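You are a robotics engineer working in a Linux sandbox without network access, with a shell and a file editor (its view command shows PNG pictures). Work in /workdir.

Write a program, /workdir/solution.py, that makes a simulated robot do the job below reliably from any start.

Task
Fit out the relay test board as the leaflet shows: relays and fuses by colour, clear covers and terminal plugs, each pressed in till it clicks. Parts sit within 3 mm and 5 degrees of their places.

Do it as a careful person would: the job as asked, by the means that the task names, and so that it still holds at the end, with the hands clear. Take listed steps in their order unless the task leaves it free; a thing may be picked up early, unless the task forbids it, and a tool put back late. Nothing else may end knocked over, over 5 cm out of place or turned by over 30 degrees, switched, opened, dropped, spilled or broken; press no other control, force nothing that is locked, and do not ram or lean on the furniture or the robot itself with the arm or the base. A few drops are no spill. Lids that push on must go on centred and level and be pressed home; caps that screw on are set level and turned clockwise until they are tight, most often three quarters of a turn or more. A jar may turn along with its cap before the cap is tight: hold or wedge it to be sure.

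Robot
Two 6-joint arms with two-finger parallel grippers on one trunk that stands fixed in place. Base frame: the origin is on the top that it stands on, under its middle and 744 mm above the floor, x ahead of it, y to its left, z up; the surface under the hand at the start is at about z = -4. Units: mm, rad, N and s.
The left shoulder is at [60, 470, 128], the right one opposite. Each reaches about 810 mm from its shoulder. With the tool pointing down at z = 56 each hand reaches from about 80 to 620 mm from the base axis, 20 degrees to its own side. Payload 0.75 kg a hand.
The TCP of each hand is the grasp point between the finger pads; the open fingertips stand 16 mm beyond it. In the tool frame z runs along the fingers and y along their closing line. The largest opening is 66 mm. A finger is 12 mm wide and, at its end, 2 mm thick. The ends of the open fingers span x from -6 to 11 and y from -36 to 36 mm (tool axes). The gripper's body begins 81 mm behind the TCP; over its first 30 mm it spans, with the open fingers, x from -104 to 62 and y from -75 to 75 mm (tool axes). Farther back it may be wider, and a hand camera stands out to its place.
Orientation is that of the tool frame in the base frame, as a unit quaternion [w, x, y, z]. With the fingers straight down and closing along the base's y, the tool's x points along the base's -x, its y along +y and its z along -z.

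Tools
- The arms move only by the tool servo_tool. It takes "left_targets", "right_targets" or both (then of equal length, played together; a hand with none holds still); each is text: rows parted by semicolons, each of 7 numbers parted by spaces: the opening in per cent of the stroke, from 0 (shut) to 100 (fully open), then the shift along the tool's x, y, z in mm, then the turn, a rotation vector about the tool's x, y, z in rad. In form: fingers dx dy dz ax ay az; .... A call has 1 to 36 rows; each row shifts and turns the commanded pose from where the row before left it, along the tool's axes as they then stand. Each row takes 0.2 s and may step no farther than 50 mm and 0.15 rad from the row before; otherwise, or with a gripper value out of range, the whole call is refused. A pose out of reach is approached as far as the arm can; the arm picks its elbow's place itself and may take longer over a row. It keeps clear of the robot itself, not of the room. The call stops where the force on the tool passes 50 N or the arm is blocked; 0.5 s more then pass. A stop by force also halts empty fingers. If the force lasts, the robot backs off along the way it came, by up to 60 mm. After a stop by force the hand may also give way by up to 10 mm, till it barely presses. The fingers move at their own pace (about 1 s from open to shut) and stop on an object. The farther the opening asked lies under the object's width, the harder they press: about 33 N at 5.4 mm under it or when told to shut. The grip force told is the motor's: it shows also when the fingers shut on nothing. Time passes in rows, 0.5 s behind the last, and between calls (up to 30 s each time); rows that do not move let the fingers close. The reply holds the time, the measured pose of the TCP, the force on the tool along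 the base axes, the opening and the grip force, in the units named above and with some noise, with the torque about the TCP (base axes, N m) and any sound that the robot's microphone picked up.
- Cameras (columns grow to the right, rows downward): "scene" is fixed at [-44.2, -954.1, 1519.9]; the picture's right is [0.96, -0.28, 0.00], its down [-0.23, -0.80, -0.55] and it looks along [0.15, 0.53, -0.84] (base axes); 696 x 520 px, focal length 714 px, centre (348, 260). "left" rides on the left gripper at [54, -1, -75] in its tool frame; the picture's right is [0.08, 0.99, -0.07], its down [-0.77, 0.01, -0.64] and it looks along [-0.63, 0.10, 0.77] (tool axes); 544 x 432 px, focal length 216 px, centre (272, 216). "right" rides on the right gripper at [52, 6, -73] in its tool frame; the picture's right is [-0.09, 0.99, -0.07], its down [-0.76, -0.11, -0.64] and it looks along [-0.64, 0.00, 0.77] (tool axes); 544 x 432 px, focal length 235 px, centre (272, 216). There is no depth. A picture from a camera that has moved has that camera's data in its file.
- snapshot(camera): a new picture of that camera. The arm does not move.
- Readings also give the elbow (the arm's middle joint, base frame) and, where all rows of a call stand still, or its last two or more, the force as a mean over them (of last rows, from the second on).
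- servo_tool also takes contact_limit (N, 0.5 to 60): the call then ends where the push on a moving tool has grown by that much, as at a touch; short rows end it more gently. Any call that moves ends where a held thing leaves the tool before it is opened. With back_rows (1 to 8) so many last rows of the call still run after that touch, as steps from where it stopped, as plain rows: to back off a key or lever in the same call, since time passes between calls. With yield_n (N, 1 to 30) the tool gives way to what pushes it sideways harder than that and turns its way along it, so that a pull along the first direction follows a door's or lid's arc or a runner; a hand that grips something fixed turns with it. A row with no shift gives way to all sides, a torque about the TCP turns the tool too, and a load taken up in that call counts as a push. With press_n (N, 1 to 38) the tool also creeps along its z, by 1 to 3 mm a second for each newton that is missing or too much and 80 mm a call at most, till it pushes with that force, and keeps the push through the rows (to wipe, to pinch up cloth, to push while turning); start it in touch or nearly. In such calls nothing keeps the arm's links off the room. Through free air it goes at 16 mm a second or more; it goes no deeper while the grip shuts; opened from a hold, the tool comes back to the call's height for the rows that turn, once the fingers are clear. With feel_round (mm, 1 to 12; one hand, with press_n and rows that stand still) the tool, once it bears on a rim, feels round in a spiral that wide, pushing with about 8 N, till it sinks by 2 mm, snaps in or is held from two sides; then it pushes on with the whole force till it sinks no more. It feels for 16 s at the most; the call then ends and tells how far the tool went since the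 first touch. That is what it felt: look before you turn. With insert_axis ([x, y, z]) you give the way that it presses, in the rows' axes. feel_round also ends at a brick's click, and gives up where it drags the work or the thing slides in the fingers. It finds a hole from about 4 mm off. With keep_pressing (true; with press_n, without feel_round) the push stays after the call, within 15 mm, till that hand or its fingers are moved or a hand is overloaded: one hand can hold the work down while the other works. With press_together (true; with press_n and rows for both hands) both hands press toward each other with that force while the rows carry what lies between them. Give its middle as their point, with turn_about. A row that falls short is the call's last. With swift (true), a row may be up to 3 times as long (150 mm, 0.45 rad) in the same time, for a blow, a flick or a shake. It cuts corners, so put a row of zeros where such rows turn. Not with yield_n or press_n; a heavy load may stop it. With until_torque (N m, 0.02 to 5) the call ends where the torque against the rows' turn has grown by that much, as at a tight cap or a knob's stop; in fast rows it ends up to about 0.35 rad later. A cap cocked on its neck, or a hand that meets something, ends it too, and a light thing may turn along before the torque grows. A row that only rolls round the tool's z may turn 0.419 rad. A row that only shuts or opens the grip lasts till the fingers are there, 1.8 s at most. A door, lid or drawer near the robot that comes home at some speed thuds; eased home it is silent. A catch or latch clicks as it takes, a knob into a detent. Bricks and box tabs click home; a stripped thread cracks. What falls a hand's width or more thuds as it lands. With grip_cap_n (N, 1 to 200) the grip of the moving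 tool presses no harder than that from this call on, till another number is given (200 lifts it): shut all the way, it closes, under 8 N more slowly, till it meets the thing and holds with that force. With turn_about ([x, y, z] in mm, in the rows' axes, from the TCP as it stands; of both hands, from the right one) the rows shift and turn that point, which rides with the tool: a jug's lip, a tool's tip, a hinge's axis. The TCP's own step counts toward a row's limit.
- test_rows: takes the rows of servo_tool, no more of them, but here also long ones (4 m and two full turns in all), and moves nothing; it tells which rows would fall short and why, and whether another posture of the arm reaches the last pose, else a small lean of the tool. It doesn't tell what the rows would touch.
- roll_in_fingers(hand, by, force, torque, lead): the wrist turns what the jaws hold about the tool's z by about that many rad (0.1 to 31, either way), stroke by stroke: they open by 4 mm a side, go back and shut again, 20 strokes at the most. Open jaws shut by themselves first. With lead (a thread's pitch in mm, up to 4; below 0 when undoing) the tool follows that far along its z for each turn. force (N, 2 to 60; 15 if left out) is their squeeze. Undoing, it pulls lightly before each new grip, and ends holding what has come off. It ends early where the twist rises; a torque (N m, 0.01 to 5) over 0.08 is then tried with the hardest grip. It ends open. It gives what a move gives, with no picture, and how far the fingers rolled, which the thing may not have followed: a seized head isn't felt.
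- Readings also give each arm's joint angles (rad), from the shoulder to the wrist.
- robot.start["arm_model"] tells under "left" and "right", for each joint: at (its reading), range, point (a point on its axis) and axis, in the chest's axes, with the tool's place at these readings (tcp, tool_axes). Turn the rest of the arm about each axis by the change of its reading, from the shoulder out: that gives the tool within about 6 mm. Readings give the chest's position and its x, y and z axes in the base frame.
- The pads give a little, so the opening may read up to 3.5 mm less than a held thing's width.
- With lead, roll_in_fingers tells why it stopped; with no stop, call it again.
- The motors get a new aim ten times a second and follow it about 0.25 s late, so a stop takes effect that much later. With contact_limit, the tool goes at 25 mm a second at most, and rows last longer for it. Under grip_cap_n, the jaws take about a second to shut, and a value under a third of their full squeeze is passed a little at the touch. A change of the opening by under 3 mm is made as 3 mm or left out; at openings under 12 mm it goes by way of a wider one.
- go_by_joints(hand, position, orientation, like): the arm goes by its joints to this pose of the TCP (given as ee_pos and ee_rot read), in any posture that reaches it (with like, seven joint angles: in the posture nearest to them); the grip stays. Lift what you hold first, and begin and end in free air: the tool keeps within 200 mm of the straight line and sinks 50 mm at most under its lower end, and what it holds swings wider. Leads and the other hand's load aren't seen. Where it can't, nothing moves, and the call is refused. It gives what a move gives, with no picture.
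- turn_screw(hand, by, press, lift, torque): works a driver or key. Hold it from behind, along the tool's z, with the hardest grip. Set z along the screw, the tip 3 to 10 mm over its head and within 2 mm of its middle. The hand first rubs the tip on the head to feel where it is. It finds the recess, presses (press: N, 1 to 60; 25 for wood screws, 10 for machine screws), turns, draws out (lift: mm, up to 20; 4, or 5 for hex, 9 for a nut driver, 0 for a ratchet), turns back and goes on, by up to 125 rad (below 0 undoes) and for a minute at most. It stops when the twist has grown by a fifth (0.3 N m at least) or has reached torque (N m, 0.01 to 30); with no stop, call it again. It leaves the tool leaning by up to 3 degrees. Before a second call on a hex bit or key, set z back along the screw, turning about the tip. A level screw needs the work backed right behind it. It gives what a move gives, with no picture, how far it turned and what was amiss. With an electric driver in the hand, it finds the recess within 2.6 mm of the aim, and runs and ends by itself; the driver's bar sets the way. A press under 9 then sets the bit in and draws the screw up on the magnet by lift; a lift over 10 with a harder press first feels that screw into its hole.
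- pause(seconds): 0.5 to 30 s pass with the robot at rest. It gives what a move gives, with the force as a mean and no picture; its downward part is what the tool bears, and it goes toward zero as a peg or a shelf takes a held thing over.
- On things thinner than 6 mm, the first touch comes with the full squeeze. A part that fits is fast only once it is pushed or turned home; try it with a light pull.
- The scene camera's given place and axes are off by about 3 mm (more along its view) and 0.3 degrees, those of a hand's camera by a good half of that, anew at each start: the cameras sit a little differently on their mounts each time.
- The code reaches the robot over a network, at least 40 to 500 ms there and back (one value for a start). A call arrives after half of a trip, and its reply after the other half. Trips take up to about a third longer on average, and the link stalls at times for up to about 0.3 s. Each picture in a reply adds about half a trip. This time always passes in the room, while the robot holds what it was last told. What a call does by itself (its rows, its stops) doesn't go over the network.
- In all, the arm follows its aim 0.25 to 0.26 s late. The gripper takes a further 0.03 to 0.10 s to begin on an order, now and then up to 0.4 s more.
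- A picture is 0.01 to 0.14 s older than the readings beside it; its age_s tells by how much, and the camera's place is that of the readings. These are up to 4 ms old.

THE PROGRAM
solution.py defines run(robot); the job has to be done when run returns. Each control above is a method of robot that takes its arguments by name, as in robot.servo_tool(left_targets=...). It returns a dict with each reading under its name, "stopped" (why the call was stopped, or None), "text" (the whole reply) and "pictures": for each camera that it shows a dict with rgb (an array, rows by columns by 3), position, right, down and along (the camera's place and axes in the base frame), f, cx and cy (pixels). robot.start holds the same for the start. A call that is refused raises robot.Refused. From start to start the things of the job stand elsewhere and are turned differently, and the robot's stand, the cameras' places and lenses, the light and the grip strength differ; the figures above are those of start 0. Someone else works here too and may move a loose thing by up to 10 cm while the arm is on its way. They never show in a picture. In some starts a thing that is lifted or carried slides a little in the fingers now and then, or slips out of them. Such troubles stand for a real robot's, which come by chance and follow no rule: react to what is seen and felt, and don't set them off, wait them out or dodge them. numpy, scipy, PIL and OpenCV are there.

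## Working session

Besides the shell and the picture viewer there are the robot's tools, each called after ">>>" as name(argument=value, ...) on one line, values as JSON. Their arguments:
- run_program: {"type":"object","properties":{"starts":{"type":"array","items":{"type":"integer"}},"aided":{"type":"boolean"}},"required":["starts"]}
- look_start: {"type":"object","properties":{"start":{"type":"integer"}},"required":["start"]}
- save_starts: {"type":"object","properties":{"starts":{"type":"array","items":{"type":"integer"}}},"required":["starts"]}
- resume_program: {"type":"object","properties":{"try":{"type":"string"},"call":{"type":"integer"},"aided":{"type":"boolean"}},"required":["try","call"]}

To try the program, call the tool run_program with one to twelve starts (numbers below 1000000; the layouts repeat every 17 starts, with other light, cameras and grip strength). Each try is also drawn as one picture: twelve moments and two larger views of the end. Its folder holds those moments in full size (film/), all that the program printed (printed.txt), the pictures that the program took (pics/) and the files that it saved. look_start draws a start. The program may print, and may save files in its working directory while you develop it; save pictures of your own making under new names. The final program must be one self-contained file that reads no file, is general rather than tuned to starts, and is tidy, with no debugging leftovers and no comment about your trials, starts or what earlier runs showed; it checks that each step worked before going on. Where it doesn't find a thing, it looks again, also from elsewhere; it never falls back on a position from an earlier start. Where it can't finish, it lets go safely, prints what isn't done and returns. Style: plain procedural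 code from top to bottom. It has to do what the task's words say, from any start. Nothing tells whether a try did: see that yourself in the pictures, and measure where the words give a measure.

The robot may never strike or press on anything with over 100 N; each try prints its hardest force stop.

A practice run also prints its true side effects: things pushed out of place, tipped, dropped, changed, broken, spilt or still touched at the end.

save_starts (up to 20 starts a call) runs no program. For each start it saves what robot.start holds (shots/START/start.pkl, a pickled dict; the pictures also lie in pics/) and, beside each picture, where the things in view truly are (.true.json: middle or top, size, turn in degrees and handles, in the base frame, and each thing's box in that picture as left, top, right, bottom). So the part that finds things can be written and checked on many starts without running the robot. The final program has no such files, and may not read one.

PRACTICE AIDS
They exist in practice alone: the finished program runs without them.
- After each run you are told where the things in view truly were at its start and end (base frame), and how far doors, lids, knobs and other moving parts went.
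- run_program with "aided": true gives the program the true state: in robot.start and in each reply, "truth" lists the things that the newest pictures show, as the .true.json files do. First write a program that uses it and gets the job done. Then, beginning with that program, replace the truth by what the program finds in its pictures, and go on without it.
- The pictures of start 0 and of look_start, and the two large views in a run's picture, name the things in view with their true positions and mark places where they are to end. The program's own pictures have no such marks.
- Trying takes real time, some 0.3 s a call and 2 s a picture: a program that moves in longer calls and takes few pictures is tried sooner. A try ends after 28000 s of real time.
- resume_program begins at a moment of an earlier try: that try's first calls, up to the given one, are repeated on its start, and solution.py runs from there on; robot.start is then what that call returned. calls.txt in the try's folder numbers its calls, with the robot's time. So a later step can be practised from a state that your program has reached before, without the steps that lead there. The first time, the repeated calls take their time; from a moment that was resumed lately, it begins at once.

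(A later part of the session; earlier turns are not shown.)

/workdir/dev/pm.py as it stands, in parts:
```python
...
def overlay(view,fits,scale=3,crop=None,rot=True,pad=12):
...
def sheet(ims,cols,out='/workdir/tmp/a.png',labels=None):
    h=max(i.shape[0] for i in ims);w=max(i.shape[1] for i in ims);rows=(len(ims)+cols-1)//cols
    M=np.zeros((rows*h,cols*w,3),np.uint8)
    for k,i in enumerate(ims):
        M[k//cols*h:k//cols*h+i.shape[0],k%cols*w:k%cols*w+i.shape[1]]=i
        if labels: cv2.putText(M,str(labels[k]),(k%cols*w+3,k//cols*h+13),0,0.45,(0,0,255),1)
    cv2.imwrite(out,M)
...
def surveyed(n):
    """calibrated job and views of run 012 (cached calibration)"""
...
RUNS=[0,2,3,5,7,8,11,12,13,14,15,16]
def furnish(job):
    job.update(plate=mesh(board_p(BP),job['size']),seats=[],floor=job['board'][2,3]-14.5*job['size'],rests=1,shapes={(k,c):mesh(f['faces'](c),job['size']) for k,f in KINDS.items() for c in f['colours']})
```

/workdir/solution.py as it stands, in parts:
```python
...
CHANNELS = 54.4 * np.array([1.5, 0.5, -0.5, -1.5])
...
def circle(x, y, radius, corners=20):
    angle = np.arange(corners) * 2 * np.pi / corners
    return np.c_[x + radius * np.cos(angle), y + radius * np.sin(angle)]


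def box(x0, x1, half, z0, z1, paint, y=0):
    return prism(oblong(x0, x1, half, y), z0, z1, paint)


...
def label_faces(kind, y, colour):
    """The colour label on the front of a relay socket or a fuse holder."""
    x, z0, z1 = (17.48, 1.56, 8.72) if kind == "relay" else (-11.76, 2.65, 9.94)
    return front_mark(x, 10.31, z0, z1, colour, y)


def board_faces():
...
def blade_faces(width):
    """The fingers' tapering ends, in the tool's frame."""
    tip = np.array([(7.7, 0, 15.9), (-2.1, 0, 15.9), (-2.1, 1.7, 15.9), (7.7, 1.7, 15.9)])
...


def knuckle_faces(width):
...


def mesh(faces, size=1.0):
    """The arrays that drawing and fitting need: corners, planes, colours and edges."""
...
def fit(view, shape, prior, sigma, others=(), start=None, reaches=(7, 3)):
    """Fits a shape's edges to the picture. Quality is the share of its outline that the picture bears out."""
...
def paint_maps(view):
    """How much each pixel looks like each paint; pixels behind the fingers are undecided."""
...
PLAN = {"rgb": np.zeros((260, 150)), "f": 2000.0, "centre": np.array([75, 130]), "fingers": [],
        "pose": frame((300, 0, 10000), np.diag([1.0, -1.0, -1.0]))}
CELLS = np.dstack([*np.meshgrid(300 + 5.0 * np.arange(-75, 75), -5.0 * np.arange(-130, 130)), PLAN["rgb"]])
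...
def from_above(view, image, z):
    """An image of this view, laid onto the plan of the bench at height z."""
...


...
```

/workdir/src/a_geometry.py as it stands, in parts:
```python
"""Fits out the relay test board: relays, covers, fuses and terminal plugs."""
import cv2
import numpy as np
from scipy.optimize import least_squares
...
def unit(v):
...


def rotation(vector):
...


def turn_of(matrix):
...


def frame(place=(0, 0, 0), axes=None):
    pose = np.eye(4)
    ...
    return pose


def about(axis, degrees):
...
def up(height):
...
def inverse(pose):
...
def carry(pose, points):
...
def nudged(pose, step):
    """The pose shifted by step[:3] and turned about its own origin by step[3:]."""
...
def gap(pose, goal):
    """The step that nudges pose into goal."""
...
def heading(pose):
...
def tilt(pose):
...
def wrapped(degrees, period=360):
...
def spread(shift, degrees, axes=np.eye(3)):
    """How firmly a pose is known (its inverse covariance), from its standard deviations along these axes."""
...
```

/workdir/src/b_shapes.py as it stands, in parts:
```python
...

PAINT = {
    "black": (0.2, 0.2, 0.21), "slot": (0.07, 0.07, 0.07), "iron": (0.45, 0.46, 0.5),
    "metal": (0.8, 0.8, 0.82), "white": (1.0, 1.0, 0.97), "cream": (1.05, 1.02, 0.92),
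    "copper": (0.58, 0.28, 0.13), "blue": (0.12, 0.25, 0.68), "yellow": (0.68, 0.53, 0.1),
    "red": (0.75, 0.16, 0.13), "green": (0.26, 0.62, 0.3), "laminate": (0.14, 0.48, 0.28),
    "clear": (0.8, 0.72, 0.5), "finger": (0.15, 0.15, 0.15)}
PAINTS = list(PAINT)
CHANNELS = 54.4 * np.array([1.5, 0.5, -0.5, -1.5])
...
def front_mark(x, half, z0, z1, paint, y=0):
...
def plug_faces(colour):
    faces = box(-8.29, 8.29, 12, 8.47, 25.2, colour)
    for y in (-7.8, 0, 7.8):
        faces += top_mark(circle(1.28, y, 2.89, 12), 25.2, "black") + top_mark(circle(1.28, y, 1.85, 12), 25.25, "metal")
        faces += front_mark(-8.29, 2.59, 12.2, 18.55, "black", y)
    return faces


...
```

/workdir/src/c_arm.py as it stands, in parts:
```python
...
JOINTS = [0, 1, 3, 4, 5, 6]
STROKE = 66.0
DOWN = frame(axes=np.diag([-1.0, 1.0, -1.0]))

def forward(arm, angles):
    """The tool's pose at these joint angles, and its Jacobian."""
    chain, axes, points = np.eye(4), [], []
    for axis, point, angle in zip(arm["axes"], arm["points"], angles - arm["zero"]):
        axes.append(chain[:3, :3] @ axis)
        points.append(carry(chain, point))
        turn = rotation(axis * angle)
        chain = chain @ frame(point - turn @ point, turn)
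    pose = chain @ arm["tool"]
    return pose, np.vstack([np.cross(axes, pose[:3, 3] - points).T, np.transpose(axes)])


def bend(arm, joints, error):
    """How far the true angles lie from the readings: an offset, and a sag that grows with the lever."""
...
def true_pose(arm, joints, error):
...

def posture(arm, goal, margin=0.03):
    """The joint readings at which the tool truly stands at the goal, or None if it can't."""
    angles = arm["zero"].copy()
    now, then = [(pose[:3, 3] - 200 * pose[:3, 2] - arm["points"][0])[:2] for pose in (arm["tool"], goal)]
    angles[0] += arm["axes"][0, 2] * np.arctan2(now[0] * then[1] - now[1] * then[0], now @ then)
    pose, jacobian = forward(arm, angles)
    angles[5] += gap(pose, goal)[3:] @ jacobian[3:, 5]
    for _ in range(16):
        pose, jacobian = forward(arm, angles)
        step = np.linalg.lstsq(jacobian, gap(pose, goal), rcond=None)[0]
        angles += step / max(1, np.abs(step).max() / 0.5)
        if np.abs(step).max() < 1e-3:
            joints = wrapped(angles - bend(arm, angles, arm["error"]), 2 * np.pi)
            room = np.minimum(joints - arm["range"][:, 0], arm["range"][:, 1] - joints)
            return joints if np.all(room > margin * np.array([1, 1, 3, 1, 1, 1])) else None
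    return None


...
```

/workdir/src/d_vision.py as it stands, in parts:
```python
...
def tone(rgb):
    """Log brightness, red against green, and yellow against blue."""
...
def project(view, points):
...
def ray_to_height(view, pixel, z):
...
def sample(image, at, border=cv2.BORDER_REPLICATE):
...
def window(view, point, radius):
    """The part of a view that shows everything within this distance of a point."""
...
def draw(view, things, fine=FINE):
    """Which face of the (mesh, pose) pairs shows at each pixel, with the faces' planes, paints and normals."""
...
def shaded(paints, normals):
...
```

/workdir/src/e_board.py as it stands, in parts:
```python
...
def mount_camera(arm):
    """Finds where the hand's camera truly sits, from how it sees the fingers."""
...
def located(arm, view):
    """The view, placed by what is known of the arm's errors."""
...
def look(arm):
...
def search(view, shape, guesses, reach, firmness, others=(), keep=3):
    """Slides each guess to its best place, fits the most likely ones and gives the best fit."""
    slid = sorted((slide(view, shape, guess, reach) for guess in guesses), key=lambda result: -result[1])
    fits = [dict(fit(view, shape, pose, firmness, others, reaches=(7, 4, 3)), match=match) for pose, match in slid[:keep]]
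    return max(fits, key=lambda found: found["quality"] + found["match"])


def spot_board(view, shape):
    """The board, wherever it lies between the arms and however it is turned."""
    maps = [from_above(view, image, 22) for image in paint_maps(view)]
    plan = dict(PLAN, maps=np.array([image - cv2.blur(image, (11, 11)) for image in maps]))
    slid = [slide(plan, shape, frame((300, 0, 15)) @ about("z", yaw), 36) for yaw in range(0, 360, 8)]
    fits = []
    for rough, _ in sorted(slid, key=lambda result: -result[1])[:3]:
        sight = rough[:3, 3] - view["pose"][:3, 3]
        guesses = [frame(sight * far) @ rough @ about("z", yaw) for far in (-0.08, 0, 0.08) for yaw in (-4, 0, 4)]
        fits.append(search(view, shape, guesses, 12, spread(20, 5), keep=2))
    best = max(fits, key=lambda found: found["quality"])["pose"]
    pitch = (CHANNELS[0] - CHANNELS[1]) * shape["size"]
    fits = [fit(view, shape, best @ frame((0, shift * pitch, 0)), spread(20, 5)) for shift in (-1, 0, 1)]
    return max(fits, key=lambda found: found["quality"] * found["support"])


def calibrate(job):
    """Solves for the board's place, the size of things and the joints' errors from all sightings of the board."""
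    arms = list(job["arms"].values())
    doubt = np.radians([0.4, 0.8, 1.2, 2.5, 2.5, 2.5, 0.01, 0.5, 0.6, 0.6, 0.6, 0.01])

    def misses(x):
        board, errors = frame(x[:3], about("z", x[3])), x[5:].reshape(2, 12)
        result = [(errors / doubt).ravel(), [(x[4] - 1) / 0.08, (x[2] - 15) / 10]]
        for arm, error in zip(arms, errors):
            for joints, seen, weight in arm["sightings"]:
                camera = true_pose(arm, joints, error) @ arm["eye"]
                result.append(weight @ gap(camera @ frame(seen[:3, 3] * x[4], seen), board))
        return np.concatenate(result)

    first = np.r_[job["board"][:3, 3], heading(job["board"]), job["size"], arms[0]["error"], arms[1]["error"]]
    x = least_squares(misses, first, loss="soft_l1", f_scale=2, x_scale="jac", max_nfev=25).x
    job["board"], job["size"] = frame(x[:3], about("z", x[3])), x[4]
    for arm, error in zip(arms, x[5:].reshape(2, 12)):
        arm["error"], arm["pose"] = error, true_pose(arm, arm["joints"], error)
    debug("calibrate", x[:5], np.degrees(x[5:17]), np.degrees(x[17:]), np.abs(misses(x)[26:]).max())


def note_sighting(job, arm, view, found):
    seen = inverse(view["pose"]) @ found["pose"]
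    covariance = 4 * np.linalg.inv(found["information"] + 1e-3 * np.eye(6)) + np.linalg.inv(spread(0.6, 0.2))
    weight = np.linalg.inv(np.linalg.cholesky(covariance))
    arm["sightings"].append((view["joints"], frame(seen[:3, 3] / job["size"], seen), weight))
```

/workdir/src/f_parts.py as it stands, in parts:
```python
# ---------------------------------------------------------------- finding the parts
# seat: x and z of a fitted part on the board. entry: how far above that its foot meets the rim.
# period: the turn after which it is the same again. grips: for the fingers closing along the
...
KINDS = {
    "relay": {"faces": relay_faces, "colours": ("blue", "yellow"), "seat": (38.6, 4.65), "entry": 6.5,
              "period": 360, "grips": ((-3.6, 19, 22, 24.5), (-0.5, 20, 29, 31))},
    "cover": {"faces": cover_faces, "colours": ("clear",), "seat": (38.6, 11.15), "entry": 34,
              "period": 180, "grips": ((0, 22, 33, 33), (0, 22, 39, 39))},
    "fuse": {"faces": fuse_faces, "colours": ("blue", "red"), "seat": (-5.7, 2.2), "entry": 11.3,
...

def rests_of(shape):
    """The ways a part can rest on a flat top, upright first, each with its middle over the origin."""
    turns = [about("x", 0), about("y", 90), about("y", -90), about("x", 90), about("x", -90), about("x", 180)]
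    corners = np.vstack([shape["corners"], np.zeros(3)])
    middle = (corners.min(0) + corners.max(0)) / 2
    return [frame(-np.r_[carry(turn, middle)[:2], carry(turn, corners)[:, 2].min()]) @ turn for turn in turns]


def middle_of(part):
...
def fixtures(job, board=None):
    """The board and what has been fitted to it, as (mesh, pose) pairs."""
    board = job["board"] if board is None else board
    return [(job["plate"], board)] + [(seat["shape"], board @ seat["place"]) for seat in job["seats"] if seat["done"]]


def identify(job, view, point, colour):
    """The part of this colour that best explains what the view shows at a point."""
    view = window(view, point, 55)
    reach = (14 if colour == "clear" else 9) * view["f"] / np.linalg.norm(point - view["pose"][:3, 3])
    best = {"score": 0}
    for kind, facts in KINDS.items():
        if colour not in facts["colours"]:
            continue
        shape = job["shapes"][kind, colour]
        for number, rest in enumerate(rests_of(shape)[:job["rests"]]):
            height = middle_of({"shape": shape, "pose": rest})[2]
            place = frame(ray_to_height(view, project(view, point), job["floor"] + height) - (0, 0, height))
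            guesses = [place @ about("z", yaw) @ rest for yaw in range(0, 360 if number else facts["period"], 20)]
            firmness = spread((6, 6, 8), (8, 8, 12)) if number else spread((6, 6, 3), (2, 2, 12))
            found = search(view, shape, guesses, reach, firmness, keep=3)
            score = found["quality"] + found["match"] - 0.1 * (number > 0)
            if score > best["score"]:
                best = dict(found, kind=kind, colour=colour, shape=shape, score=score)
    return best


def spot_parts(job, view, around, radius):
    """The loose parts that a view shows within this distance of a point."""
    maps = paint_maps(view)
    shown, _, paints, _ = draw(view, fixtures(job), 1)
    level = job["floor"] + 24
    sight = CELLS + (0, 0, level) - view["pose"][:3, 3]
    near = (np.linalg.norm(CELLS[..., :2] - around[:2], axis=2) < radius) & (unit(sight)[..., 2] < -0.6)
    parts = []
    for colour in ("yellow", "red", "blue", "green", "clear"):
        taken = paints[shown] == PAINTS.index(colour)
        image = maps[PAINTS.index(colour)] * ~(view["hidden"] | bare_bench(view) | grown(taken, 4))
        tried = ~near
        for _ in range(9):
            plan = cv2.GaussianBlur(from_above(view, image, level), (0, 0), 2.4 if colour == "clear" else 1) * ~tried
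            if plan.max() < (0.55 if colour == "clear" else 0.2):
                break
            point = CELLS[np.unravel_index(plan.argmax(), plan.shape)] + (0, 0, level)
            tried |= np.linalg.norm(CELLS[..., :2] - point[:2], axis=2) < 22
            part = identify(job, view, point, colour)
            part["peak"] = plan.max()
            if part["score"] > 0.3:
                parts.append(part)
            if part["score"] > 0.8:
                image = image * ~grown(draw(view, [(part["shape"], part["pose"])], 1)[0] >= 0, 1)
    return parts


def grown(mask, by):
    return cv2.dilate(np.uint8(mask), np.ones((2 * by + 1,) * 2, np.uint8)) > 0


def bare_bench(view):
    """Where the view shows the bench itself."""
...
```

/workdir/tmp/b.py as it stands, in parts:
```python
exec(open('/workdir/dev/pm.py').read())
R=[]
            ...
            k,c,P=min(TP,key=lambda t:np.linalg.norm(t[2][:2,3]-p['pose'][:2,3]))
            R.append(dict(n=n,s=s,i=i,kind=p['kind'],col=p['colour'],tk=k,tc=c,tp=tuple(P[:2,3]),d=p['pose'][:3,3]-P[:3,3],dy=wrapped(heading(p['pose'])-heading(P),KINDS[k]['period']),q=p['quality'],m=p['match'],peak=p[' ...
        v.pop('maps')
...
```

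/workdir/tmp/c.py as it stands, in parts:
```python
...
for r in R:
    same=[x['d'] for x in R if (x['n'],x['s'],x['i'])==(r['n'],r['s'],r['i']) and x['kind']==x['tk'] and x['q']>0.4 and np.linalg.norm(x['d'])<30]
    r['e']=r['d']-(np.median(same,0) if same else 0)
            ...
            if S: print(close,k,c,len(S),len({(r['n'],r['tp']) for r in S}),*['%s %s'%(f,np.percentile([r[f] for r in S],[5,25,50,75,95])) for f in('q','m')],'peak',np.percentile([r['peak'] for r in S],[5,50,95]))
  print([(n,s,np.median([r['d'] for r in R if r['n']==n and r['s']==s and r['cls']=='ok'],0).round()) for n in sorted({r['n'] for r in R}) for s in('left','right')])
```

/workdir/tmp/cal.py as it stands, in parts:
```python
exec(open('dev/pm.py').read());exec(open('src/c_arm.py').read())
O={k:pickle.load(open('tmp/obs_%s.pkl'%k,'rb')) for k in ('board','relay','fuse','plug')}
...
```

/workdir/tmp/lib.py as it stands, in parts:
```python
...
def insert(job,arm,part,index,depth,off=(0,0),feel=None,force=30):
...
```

```bash
cd /workdir && cat > tmp/d.py <<'E'
exec(open('/workdir/dev/pm.py').read())
sys.path.insert(0,'tmp');from c import R
S={};ims=[];lab=[]
for n in RUNS:
    job,W,T=surveyed(n);furnish(job)
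    for r in R:
        if r['n']!=n or r['i']<6: continue
        v=W[r['s']][r['i']];sh=job['shapes'][r['kind'],r['col']]
        if r['cls']=='ok':
            s,_,pa,no=draw(v,[(sh,r['pose'])]+v['fingers'],1);P=pa[s]*2+(no[s][...,2]>0.7)
            for c in np.unique(P):
                m=cv2.erode(np.uint8(P==c),np.ones((3,3)))>0
                if c>=0 and m.sum()>3 and PAINTS[c//2]!='finger': S.setdefault((PAINTS[c//2],r['kind'],c%2),[]).append(np.median(v['rgb'][m],0))
        elif r['q']>0.22 and len(ims)<48 and r['cls']!='flip':
            f=fit(v,sh,r['pose'],spread(.01,.01),reaches=(3,));ims.append(overlay(v,[f],2,(110,110)));lab.append('%s %s %.2f %.2f'%(r['kind'],r['cls'],r['q'],r['m']))
for k in sorted(S): a=np.array(S[k]);t=tone(a);print(k,len(a),np.median(a,0),np.median(t,0),t.std(0),tone(shaded(np.array([PAINTS.index(k[0])]),np.array([[0,0,k[2]]])))[0])
sheet(ims,8,labels=lab)
E
python tmp/d.py
```

```text
('black', 'plug', np.int64(0)) 41 [0.26 0.35 0.3 ] [-1.01 -0.16 -0.02] [0.16 0.04 0.02] [-1.58  0.   -0.03]
('black', 'plug', np.int64(1)) 3 [0.19 0.37 0.24] [-1.14 -0.4   0.07] [0.11 0.08 0.02] [-1.27  0.   -0.03]
('black', 'relay', np.int64(0)) 41 [0.19 0.19 0.19] [-1.39  0.01 -0.02] [0.24 0.05 0.07] [-1.58  0.   -0.03]
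('black', 'relay', np.int64(1)) 41 [0.18 0.19 0.19] [-1.4   0.01 -0.  ] [0.2  0.02 0.03] [-1.27  0.   -0.03]
('blue', 'fuse', np.int64(0)) 33 [0.24 0.33 0.62] [-0.83 -0.19 -0.55] [0.11 0.04 0.07] [-1.32 -0.35 -0.86]
('blue', 'fuse', np.int64(1)) 33 [0.25 0.52 1.08] [-0.5  -0.37 -0.76] [0.16 0.11 0.13] [-1.   -0.39 -0.92]
('blue', 'relay', np.int64(0)) 18 [0.19 0.27 0.55] [-1.01 -0.19 -0.58] [0.12 0.04 0.05] [-1.32 -0.35 -0.86]
('clear', 'cover', np.int64(0)) 121 [0.75 0.73 0.66] [-0.25  0.02  0.1 ] [0.11 0.02 0.04] [-0.62  0.07  0.29]
('clear', 'cover', np.int64(1)) 123 [0.76 0.71 0.57] [-0.3   0.03  0.18] [0.13 0.02 0.04] [-0.26  0.07  0.31]
('copper', 'relay', np.int64(0)) 29 [0.42 0.29 0.2 ] [-1.04  0.27  0.34] [0.27 0.09 0.24] [-1.32  0.42  0.67]
('copper', 'relay', np.int64(1)) 1 [0.66 0.43 0.29] [-0.7   0.27  0.42] [0. 0. 0.] [-1.    0.45  0.73]
('cream', 'relay', np.int64(0)) 1 [0.8  0.74 0.68] [-0.22  0.05  0.08] [0. 0. 0.] [-0.25  0.02  0.09]
('cream', 'relay', np.int64(1)) 42 [1.06 1.06 1.04] [0.11 0.   0.02] [0.1  0.01 0.02] [0.13 0.02 0.09]
('green', 'plug', np.int64(0)) 115 [0.21 0.45 0.29] [-1.01 -0.44  0.05] [0.14 0.07 0.02] [-1.12 -0.5   0.2 ]
('green', 'plug', np.int64(1)) 116 [0.4  0.85 0.54] [-0.45 -0.47  0.06] [0.13 0.07 0.02] [-0.78 -0.53  0.21]
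('iron', 'relay', np.int64(0)) 3 [0.3  0.3  0.29] [-1.03 -0.01  0.02] [0.16 0.01 0.02] [-0.92 -0.01 -0.06]
('iron', 'relay', np.int64(1)) 42 [0.5  0.52 0.56] [-0.54 -0.03 -0.07] [0.24 0.01 0.02] [-0.57 -0.01 -0.07]
('metal', 'fuse', np.int64(1)) 36 [1.02 0.95 1.05] [ 0.06  0.04 -0.  ] [0.27 0.13 0.14] [-0.07  0.   -0.02]
('metal', 'plug', np.int64(1)) 109 [0.85 0.9  0.91] [-0.05 -0.03 -0.04] [0.21 0.03 0.02] [-0.07  0.   -0.02]
('red', 'fuse', np.int64(0)) 65 [0.63 0.25 0.22] [-0.93  0.55  0.4 ] [0.11 0.08 0.1 ] [-1.38  0.86  0.6 ]
('red', 'fuse', np.int64(1)) 70 [0.98 0.3  0.23] [-0.72  0.75  0.6 ] [0.11 0.07 0.11] [-1.07  0.92  0.65]
('yellow', 'relay', np.int64(0)) 24 [0.61 0.52 0.18] [-0.76  0.09  0.77] [0.13 0.02 0.11] [-1.15  0.15  1.05]
```

View /workdir/tmp/a.png

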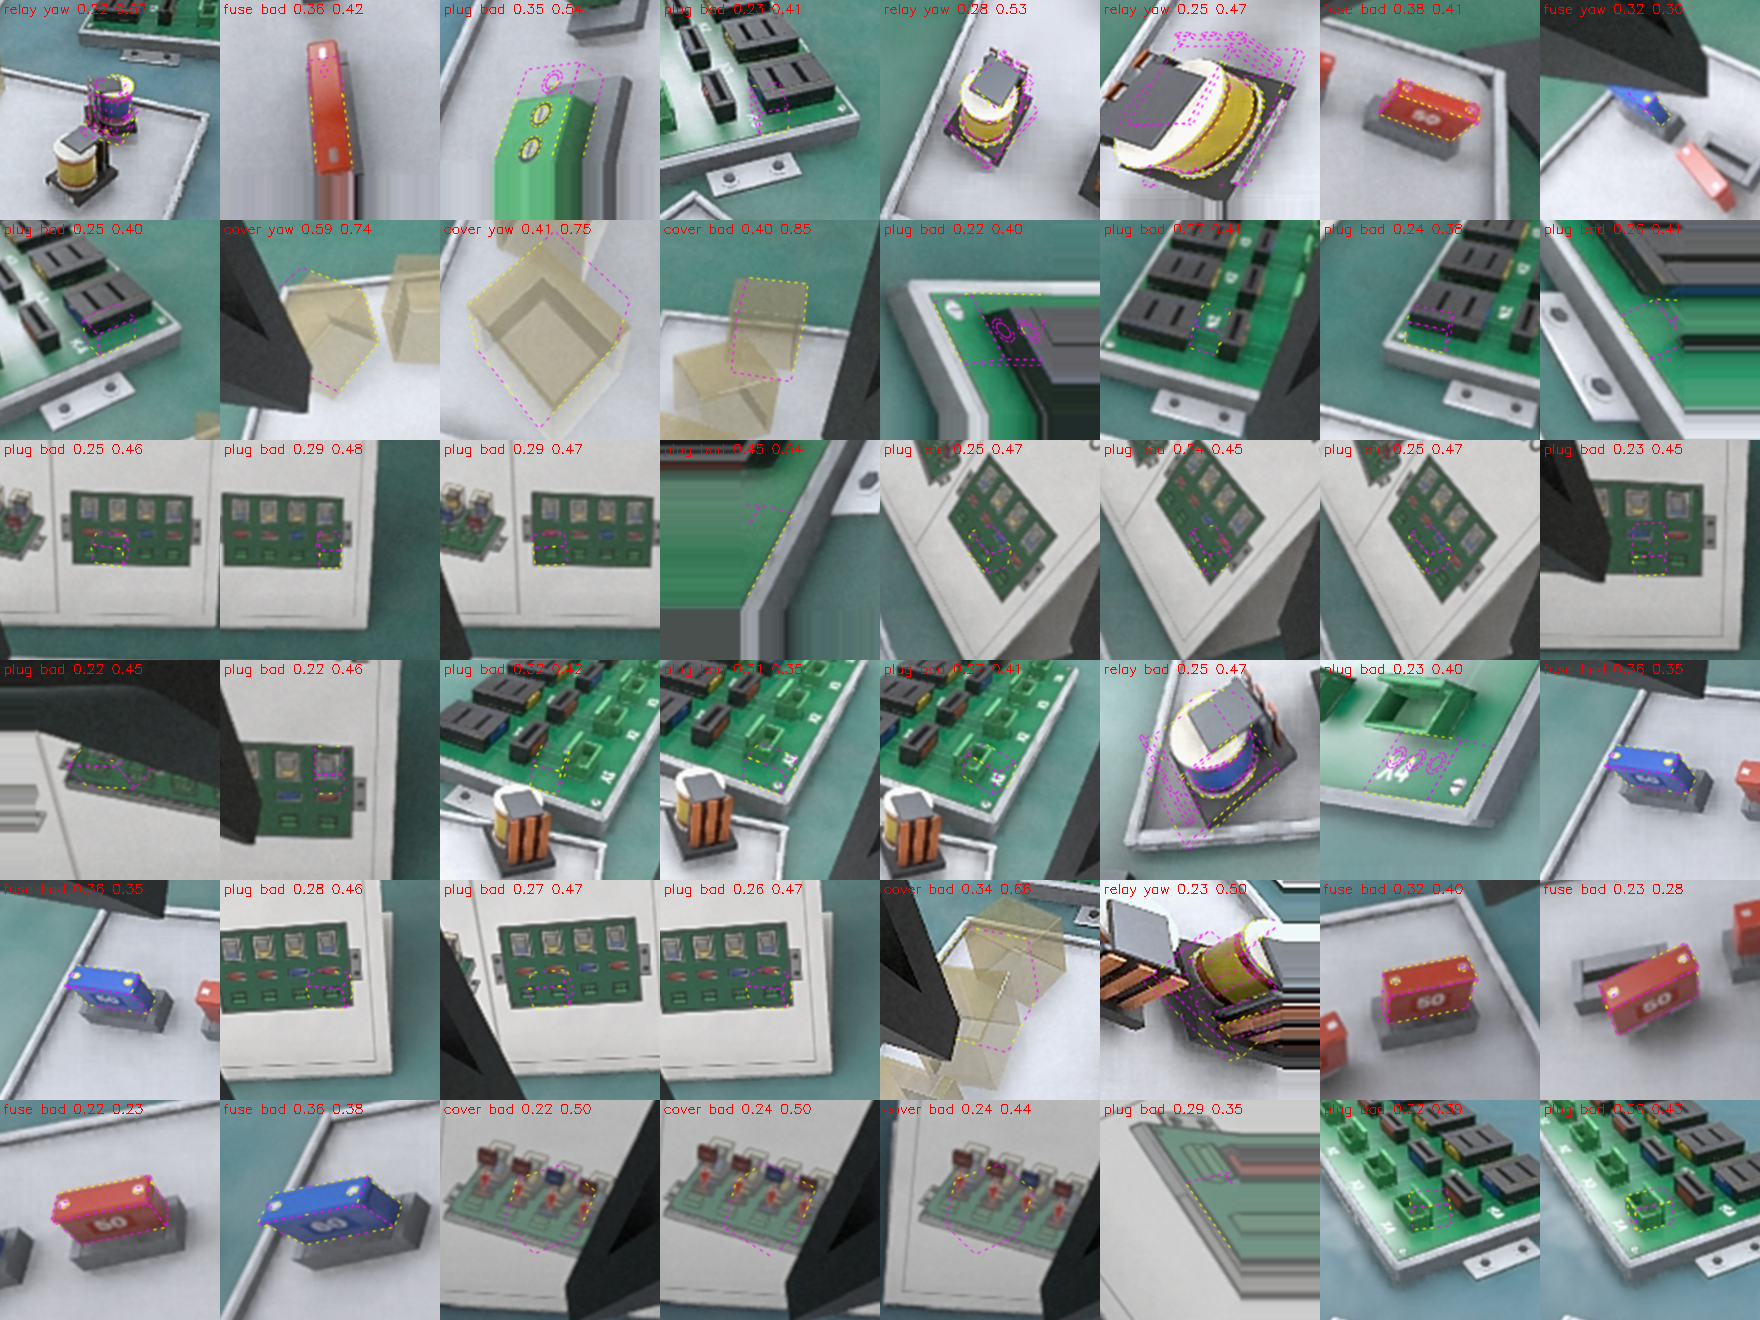

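```bash
cd /workdir && python - <<'E'
s=open('src/b_shapes.py').read()
a=s.index('PAINT = {');b=s.index('PAINTS =')
s=s[:a]+'''PAINT = {
    "black": (0.2, 0.2, 0.21), "slot": (0.07, 0.07, 0.07), "iron": (0.43, 0.45, 0.47),
    "metal": (0.8, 0.8, 0.82), "white": (1.0, 1.0, 0.97), "cream": (1.0, 0.98, 0.92),
    "copper": (0.58, 0.35, 0.21), "blue": (0.19, 0.33, 0.72), "yellow": (0.74, 0.62, 0.18),
    "red": (0.8, 0.25, 0.2), "green": (0.29, 0.65, 0.39), "laminate": (0.14, 0.48, 0.28),
    "clear": (0.8, 0.72, 0.5), "finger": (0.15, 0.15, 0.15)}
'''+s[b:]
s=s.replace('front_mark(-8.29, 2.59, 12.2, 18.55, "black", y)','front_mark(-8.29, 2.59, 12.2, 18.55, "iron", y)')
open('src/b_shapes.py','w').write(s)
s=open('src/f_parts.py').read()
a=s.index('def identify');b=s.index('def spot_parts')
s=s[:a]+'''def turned(pose, point, degrees):
    return frame(point) @ about("z", degrees) @ frame(-point) @ pose


def share_in_view(view, part):
    at = project(view, carry(part["pose"], part["shape"]["corners"][ConvexHull(part["shape"]["corners"]).vertices]))
    return sample(np.float32(~view["hidden"]), at[None], cv2.BORDER_CONSTANT).mean()


def identify(job, view, point, colour):
    """The part of this colour that best explains what the view shows at a point."""
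    view = window(view, point, 55)
    reach = (14 if colour == "clear" else 9) * view["f"] / np.linalg.norm(point - view["pose"][:3, 3])
    best = {"score": 0}
    for kind, facts in KINDS.items():
        if colour not in facts["colours"]:
            continue
        shape = job["shapes"][kind, colour]
        for number, rest in enumerate(rests_of(shape)[:job["rests"]]):
            height = middle_of({"shape": shape, "pose": rest})[2]
            place = ray_to_height(view, project(view, point), job["floor"] + height) - (0, 0, height)
            period = 360 if number else facts["period"]
            firmness = spread((6, 6, 8), (8, 8, 12)) if number else spread((6, 6, 3), (2, 2, 12))
            found = search(view, shape, [turned(frame(place) @ rest, place, yaw) for yaw in range(0, period, 30)],
                           reach, firmness, keep=2)
            if found["quality"] < 0.1:
                continue
            place = middle_of(dict(found, shape=shape))
            for yaws in (range(0, period, 90), range(15, period, 15)):
                other = search(view, shape, [turned(found["pose"], place, yaw) for yaw in yaws], 2, firmness, keep=3)
                found = max(found, other, key=lambda result: result["quality"] + result["match"])
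            score = found["quality"] + found["match"] - 0.1 * (number > 0)
            if score > best["score"] and share_in_view(view, dict(found, shape=shape)) > 0.7:
                best = dict(found, kind=kind, colour=colour, shape=shape, score=score)
    return best


'''+s[b:]
s=s.replace('''taken = paints[shown] == PAINTS.index(colour)''','''taken = shown >= 0''')
open('src/f_parts.py','w').write(s)
s=open('tmp/b.py').read().replace("sup=p['support']","sup=p['support'],face=unit(carry(inverse(P),v['pose'][:3,3]))")
open('tmp/b.py','w').write(s)
s=open('tmp/c.py').read().replace("x['q']>0.4","x['q']>0.33").replace("  print([(n,s,","  print([(r['i'],r['face'][0].round(2)) for r in R if r['cls']=='flip' and r['i']>6]);x=([(n,s,")
open('tmp/c.py','w').write(s)
E
export OMP_NUM_THREADS=1 OPENBLAS_NUM_THREADS=1; (python tmp/b.py 0 & python tmp/b.py 1; wait) | cut -c1-8 | tr '\n' ' '; python tmp/c.py
```

```text
2 35.543 0 38.007 5 37.776 3 47.146 8 40.288 7 41.712 12 40.43 11 35.91 14 32.54 13 49.59 16 37.67 15 36.99 0 relay ok 74 43 q [0.37 0.44 0.47 0.51 0.57] m [0.53 0.59 0.61 0.64 0.7 ] peak [0.21 0.32 0.69]
0 relay bad 40 20 q [0.1  0.12 0.14 0.15 0.2 ] m [0.34 0.42 0.47 0.5  0.54] peak [0.2  0.34 0.51]
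0 cover ok 145 48 q [0.53 0.66 0.73 0.78 0.88] m [0.67 0.8  0.84 0.88 0.94] peak [0.63 0.82 0.92]
0 cover yaw 1 1 q [0.65 0.65 0.65 0.65 0.65] m [0.7 0.7 0.7 0.7 0.7] peak [0.7 0.7 0.7]
0 cover bad 66 20 q [0.17 0.2  0.24 0.29 0.46] m [0.41 0.54 0.57 0.72 0.79] peak [0.57 0.69 1.  ]
0 fuse ok 146 48 q [0.27 0.42 0.49 0.54 0.61] m [0.33 0.45 0.49 0.53 0.58] peak [0.29 0.52 0.69]
0 fuse bad 62 28 q [0.13 0.16 0.19 0.21 0.41] m [0.21 0.24 0.27 0.34 0.47] peak [0.2  0.29 0.63]
0 plug ok 102 47 q [0.4  0.51 0.6  0.65 0.75] m [0.51 0.54 0.56 0.59 0.63] peak [0.55 0.71 0.88]
0 plug flip 68 40 q [0.48 0.54 0.57 0.64 0.72] m [0.47 0.5  0.54 0.57 0.62] peak [0.5  0.73 0.85]
0 plug bad 444 95 q [0.11 0.14 0.18 0.26 0.37] m [0.41 0.45 0.48 0.52 0.56] peak [0.23 0.36 0.79]
1 relay ok 73 46 q [0.38 0.42 0.46 0.49 0.55] m [0.52 0.59 0.63 0.67 0.72] peak [0.24 0.36 0.68]
1 relay flip 2 2 q [0.25 0.26 0.27 0.28 0.28] m [0.53 0.53 0.53 0.54 0.54] peak [0.23 0.23 0.24]
1 relay yaw 2 2 q [0.21 0.24 0.28 0.31 0.34] m [0.51 0.54 0.58 0.63 0.66] peak [0.25 0.4  0.54]
1 relay bad 12 10 q [0.12 0.14 0.29 0.47 0.57] m [0.34 0.43 0.54 0.61 0.7 ] peak [0.22 0.27 0.71]
1 cover ok 116 46 q [0.55 0.66 0.73 0.79 0.86] m [0.69 0.8  0.88 0.92 0.96] peak [0.65 0.85 0.95]
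1 cover yaw 2 2 q [0.51 0.55 0.6  0.65 0.69] m [0.63 0.67 0.72 0.77 0.81] peak [0.66 0.7  0.75]
1 cover bad 14 10 q [0.18 0.21 0.25 0.29 0.53] m [0.46 0.5  0.54 0.67 0.75] peak [0.56 0.63 0.79]
1 fuse ok 119 48 q [0.28 0.43 0.53 0.58 0.66] m [0.31 0.48 0.57 0.61 0.65] peak [0.25 0.59 0.77]
1 fuse bad 26 19 q [0.11 0.14 0.14 0.19 0.47] m [0.25 0.26 0.3  0.35 0.51] peak [0.23 0.35 0.63]
1 plug ok 128 48 q [0.41 0.49 0.55 0.6  0.68] m [0.56 0.6  0.63 0.66 0.69] peak [0.25 0.77 0.86]
1 plug flip 12 10 q [0.31 0.43 0.52 0.59 0.7 ] m [0.5  0.53 0.55 0.57 0.59] peak [0.21 0.48 0.84]
1 plug yaw 3 3 q [0.24 0.25 0.27 0.35 0.41] m [0.48 0.5  0.51 0.52 0.52] peak [0.23 0.26 0.29]
1 plug bad 143 76 q [0.1  0.12 0.14 0.2  0.33] m [0.38 0.42 0.47 0.5  0.53] peak [0.22 0.27 0.73]
[(11, np.float64(0.44)), (13, np.float64(0.11)), (13, np.float64(0.16)), (13, np.float64(-0.12)), (13, np.float64(0.07)), (13, np.float64(0.07)), (12, np.float64(-0.33)), (10, np.float64(-0.45)), (13, np.float64(-0.17)), (12, np.float64(-0.32)), (12, np.float64(0.2)), (10, np.float64(-0.33)), (13, np.float64(-0.01)), (13, np.float64(0.02))]
```

```bash
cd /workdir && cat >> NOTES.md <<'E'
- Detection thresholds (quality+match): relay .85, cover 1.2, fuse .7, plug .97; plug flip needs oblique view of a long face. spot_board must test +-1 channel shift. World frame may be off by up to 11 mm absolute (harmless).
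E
python - <<'E'
s=open('src/c_arm.py').read()
s=s.replace('''"""The tool's pose at these joint angles, and its Jacobian."""''','''"""The tool's pose at these joint angles, its Jacobian and the joints' places."""''')
s=s.replace('''np.transpose(axes)])
''','''np.transpose(axes)]), points
''')
s=s.replace('pose, jacobian = forward','pose, jacobian, _ = forward')
s=s.replace('''STROKE = 66.0
''','''PLAY = np.array([2.2, 15, 6, 1.5, 3.5, 2.3]) / 1000
STIFFNESS = np.array([300, 230, 330, 130, 130, 100]) * 1000.0
STROKE = 66.0
TIP = np.array([2.8, 0, 16])
''')
a=s.index('def posture');
s=s[:a]+'''def posture(arm, goal, margin=0.08):
    """The joint readings at which the tool truly stands at the goal, or None if it can't."""
    angles = arm["zero"].copy()
    now, then = [pose[:3, 3] - 200 * pose[:3, 2] - arm["points"][1] for pose in (arm["tool"], goal)]
    if np.linalg.norm(then) > 615:
        return None
    angles[0] += arm["axes"][0, 2] * np.arctan2(now[0] * then[1] - now[1] * then[0], now[:2] @ then[:2])
    pose, jacobian, _ = forward(arm, angles)
    angles[5] += gap(pose, goal)[3:] @ jacobian[3:, 5]
    for _ in range(16):
        pose, jacobian, _ = forward(arm, angles)
        step = np.linalg.lstsq(jacobian, gap(pose, goal), rcond=None)[0]
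        angles += step / max(1, np.abs(step).max() / 0.5)
        if np.abs(step).max() < 1e-3:
            joints = wrapped(angles - bend(arm, angles, arm["error"]), 2 * np.pi)
            room = np.r_[joints - arm["range"][:, 0], arm["range"][:, 1] - joints, joints[[2, 4]] - 0.3]
            return joints if room.min() > margin else None
    return None


def take_readings(arm, reply):
    side = arm["side"]
    arm["joints"] = np.array(reply[side + "_joint angles"])[JOINTS]
    arm["pose"] = true_pose(arm, arm["joints"], arm["error"])
    arm["width"] = reply[side + "_width"]
    arm["force"] = np.array(reply[side + "_wrist_force"])


def arm_of(robot, side):
    model = robot.start["arm_model"][side]
    chest = np.array(robot.start["chest position"])
    arm = {"robot": robot, "side": side, "sign": 1 if side == "left" else -1,
           "zero": np.array(model["at"])[JOINTS], "range": np.array(model["range"])[JOINTS],
           "axes": unit(np.array(model["axis"])[JOINTS]), "points": np.array(model["point"])[JOINTS] + chest,
           "tool": frame(model["tcp"] + chest, Rotation.from_matrix(np.transpose(model["tool_axes"])).as_matrix()),
           "opening": STROKE, "error": np.zeros(12), "doubt": 1.0, "clicked": False, "sightings": []}
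    take_readings(arm, robot.start)
    arm["aim"] = arm["joints"]
    return arm


def send(arm, aims, free=False):
    """Commands these joint angles, one row each; false if the call was stopped.

    After a move through free air, the readings correct the idea of where the aim lies.
    """
    for first in range(0, len(aims), 36):
        rows, expected, command = [], arm["joints"], forward(arm, arm["aim"])[0]
        for aim in aims[first:first + 36]:
            before, command = command, forward(arm, aim)[0]
            step = inverse(before) @ command
            row = np.r_[100 * arm["opening"] / STROKE, step[:3, 3], turn_of(step)]
            rows.append(" ".join("%.5f" % value for value in row))
            expected = np.clip(expected, aim - PLAY, aim + PLAY)
        reply = arm["robot"].servo_tool(**{arm["side"] + "_targets": "; ".join(rows)})
        take_readings(arm, reply)
        arm["clicked"] |= bool(re.search(r"heard.*(snap|click)", reply["text"]))
        if reply["stopped"] or "out of reach" in reply["text"]:
            arm["aim"], arm["doubt"] = arm["joints"], 1.0
            return False
        arm["aim"] = aim
        if free:
            arm["aim"] = aim + arm["doubt"] * (arm["joints"] - expected)
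            arm["doubt"] = max(arm["doubt"] / (1 + arm["doubt"]), 0.25)
    return True


def in_rows(arm, aims):
    """The aims, with others put between them where a step is too long for one row."""
    rows = [arm["aim"]]
    for aim in aims:
        step = gap(forward(arm, rows[-1])[0], forward(arm, aim)[0])
        count = int(max(np.linalg.norm(step[:3]) / 42, np.linalg.norm(step[3:]) / 0.13)) + 1
        rows += list(np.linspace(rows[-1], aim, count + 1)[1:])
    return rows[1:]


def led(arm, path):
    """The aims that take the joints along a path of readings: each leads its joint by the play."""
    aims, before, lead = [], arm["joints"], np.clip(arm["aim"] - arm["joints"], -PLAY, PLAY)
    for joints in path:
        moves = np.abs(joints - before) > 0.0009
        lead = np.where(moves, np.sign(joints - before) * PLAY, lead)
        before = np.where(moves, joints, before)
        aims.append(before + lead)
    return in_rows(arm, aims)


def straight(arm, goal, stride):
    """The joint readings along a straight line to the goal, as far as they are within reach."""
    step = gap(arm["pose"], goal)
    count = int(max(np.linalg.norm(step[:3]) / stride, np.linalg.norm(step[3:]) / 0.08)) + 1
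    path = [posture(arm, nudged(arm["pose"], step * (i + 1) / count), 0.01) for i in range(count)]
    return [joints for joints in path if joints is not None and np.abs(joints - arm["joints"]).max() < 2] or [arm["joints"]]


def swing(arm, start, goal):
    """The joint readings from one posture to another, in steps that fit into rows."""
    poses = [forward(arm, start + (goal - start) * i / 8)[0] for i in range(9)]
    steps = np.array([gap(a, b) for a, b in zip(poses, poses[1:])]).reshape(8, 2, 3)
    count = int(8 * np.max(np.linalg.norm(steps, axis=2) / (28, 0.1))) + 1
    return [start + (goal - start) * part for part in np.r_[0.3 / count, (np.arange(count) + 0.7) / count, 1]]


def glide(arm, goal, stride=12.0, free=True):
    return send(arm, led(arm, straight(arm, goal, stride)), free)


def grip(arm, opening):
    arm["opening"] = float(np.clip(opening, 0, STROKE))
    return send(arm, [arm["aim"]] * 2)


def press(arm, goal, newtons):
    """Aims at the goal, and so much beyond it that the fingertips push straight down with this force."""
    aim = led(arm, straight(arm, goal, 50))[-1]
    push = np.array([0, 0, -newtons])
    aim = aim + forward(arm, aim)[1].T @ np.r_[push, np.cross(goal[:3, :3] @ TIP, push)] / STIFFNESS
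    return send(arm, list(np.linspace(arm["aim"], aim, 7)[1:]) + [aim] * 2)


def relax(arm):
    return send(arm, in_rows(arm, np.linspace(arm["aim"], arm["joints"], 4)[1:]))


def wiggle(arm, radius):
    """Circles the fingertips by the wrist, so that a part resting on a rim finds its way in."""
    aims = []
    for step in range(1, 17):
        lean = np.array([0, 0, 0, np.cos(step * np.pi / 4), np.sin(step * np.pi / 4), 0])
        aims.append(arm["aim"] + lean * (PLAY + radius / 225 * min(step / 8, 1)))
    return send(arm, aims + [arm["aim"]])


'''
open('src/c_arm.py','w').write(s)
s=open('src/a_geometry.py').read().replace('import cv2\n','import re\n\nimport cv2\n');open('src/a_geometry.py','w').write(s)
s=open('src/f_parts.py').read()
a=s.index('# seat: x and z');b=s.index('def rests_of')
s=s[:a]+'''# seat: x and z of a fitted part on the board. rims: how far above that its foot meets an edge.
# period: the turn after which it is the same again. sure: the score from which a sighting counts.
# grips: for fingers that close along its y and along its x, the tips' x and z and the width to clear.

KINDS = {
    "relay": {"faces": relay_faces, "colours": ("blue", "yellow"), "seat": (38.6, 4.65), "rims": (6.5,),
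              "period": 360, "sure": 0.85, "grips": ((-3.6, 19, 24.5), (-0.5, 20, 31))},
    "cover": {"faces": cover_faces, "colours": ("clear",), "seat": (38.6, 11.15), "rims": (33, 5.8),
              "period": 180, "sure": 1.2, "grips": ((0, 22, 33), (0, 22, 39))},
    "fuse": {"faces": fuse_faces, "colours": ("blue", "red"), "seat": (-5.7, 2.2), "rims": (11.3,),
             "period": 180, "sure": 0.72, "grips": ((0, 19, 29), (0, 21, 9))},
    "plug": {"faces": plug_faces, "colours": ("green",), "seat": (-44.3, 2.3), "rims": (15, 8.5),
             "period": 360, "sure": 0.97, "grips": ((1, 15, 24), (0, 19, 16.6))}}


'''+s[b:]
a=s.index('def identify');b=s.index('def grown')
s=s[:a]+'''def best_turn(view, shape, pose, period, reach, firmness):
    """The best fit of a shape near this pose, however it is turned about the upright."""
    pivot = middle_of({"shape": shape, "pose": pose})
    found = search(view, shape, [turned(pose, pivot, yaw) for yaw in range(0, period, 30)], reach, firmness, keep=2)
    for yaws in (range(0, period, 90), range(15, period, 15)):
        if found["quality"] > 0.1:
            guesses = [turned(found["pose"], middle_of(found), yaw) for yaw in yaws]
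            found = max(found, search(view, shape, guesses, 2, firmness), key=lambda result: result["score"])
    return found


def identify(job, view, point, colour, toppled):
    """The part of this colour that the view shows at a point, if any."""
    view = window(view, point, 55)
    reach = (14 if colour == "clear" else 9) * view["f"] / np.linalg.norm(point - view["pose"][:3, 3])
    raised = on_board(job, point)
    parts = []
    for kind, facts in KINDS.items():
        if colour not in facts["colours"]:
            continue
        shape = job["shapes"][kind, colour]
        for number, rest in enumerate(rests_of(shape)[:6 if toppled and kind != "cover" else 1]):
            height = middle_of({"shape": shape, "pose": rest})[2]
            ground = job["board"][2, 3] + 8 if raised else job["floor"]
            place = ray_to_height(view, project(view, point), ground + height) - (0, 0, height)
            firmness = spread((6, 6, 8), (10, 10, 12)) if number or raised else spread((6, 6, 3), (2, 2, 12))
            found = best_turn(view, shape, frame(place) @ rest, 360 if number else facts["period"], reach, firmness)
            if found["score"] > facts["sure"] - 0.1 * toppled and share_in_view(view, found) > 0.7:
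                parts.append({"kind": kind, "colour": colour, "shape": shape, "pose": found["pose"],
                              "score": found["score"] - 0.04 * (number > 0), "seen": 1})
    return max(parts, key=lambda part: part["score"], default=None)


def on_board(job, point):
    return np.all(np.abs(carry(inverse(job["board"]), point)[..., :2]) < np.array([69, 117]) * job["size"], -1)


def spot_parts(job, view, around, radius, toppled=False):
    """The loose parts that a view shows within this distance of a point."""
    maps = paint_maps(view)
    shown, _, paints, _ = draw(view, fixtures(job), 1)
    level = job["floor"] + 24
    sight = unit(CELLS + (0, 0, level) - view["pose"][:3, 3])
    near = (np.linalg.norm(CELLS[..., :2] - around[:2], axis=2) < radius) & (sight[..., 2] < -0.6)
    parts = []
    for colour in ("yellow", "red", "blue", "green", "clear"):
        known = np.isin(paints[shown], [PAINTS.index(colour), PAINTS.index("clear")]) if toppled else shown >= 0
        image = maps[PAINTS.index(colour)] * ~(view["hidden"] | bare_bench(view) | grown(known, 4))
        tried = ~near
        for _ in range(9):
            plan = cv2.GaussianBlur(from_above(view, image, level), (0, 0), 2.4 if colour == "clear" else 1) * ~tried
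            if plan.max() < (0.5 if colour in ("clear", "green") else 0.17):
                break
            point = CELLS[np.unravel_index(plan.argmax(), plan.shape)] + (0, 0, level)
            tried |= np.linalg.norm(CELLS[..., :2] - point[:2], axis=2) < 22
            part = identify(job, view, point, colour, toppled)
            if part:
                parts.append(part)
                image = image * ~grown(draw(view, [(part["shape"], part["pose"])], 1)[0] >= 0, 1)
    return parts


def apart(one, other):
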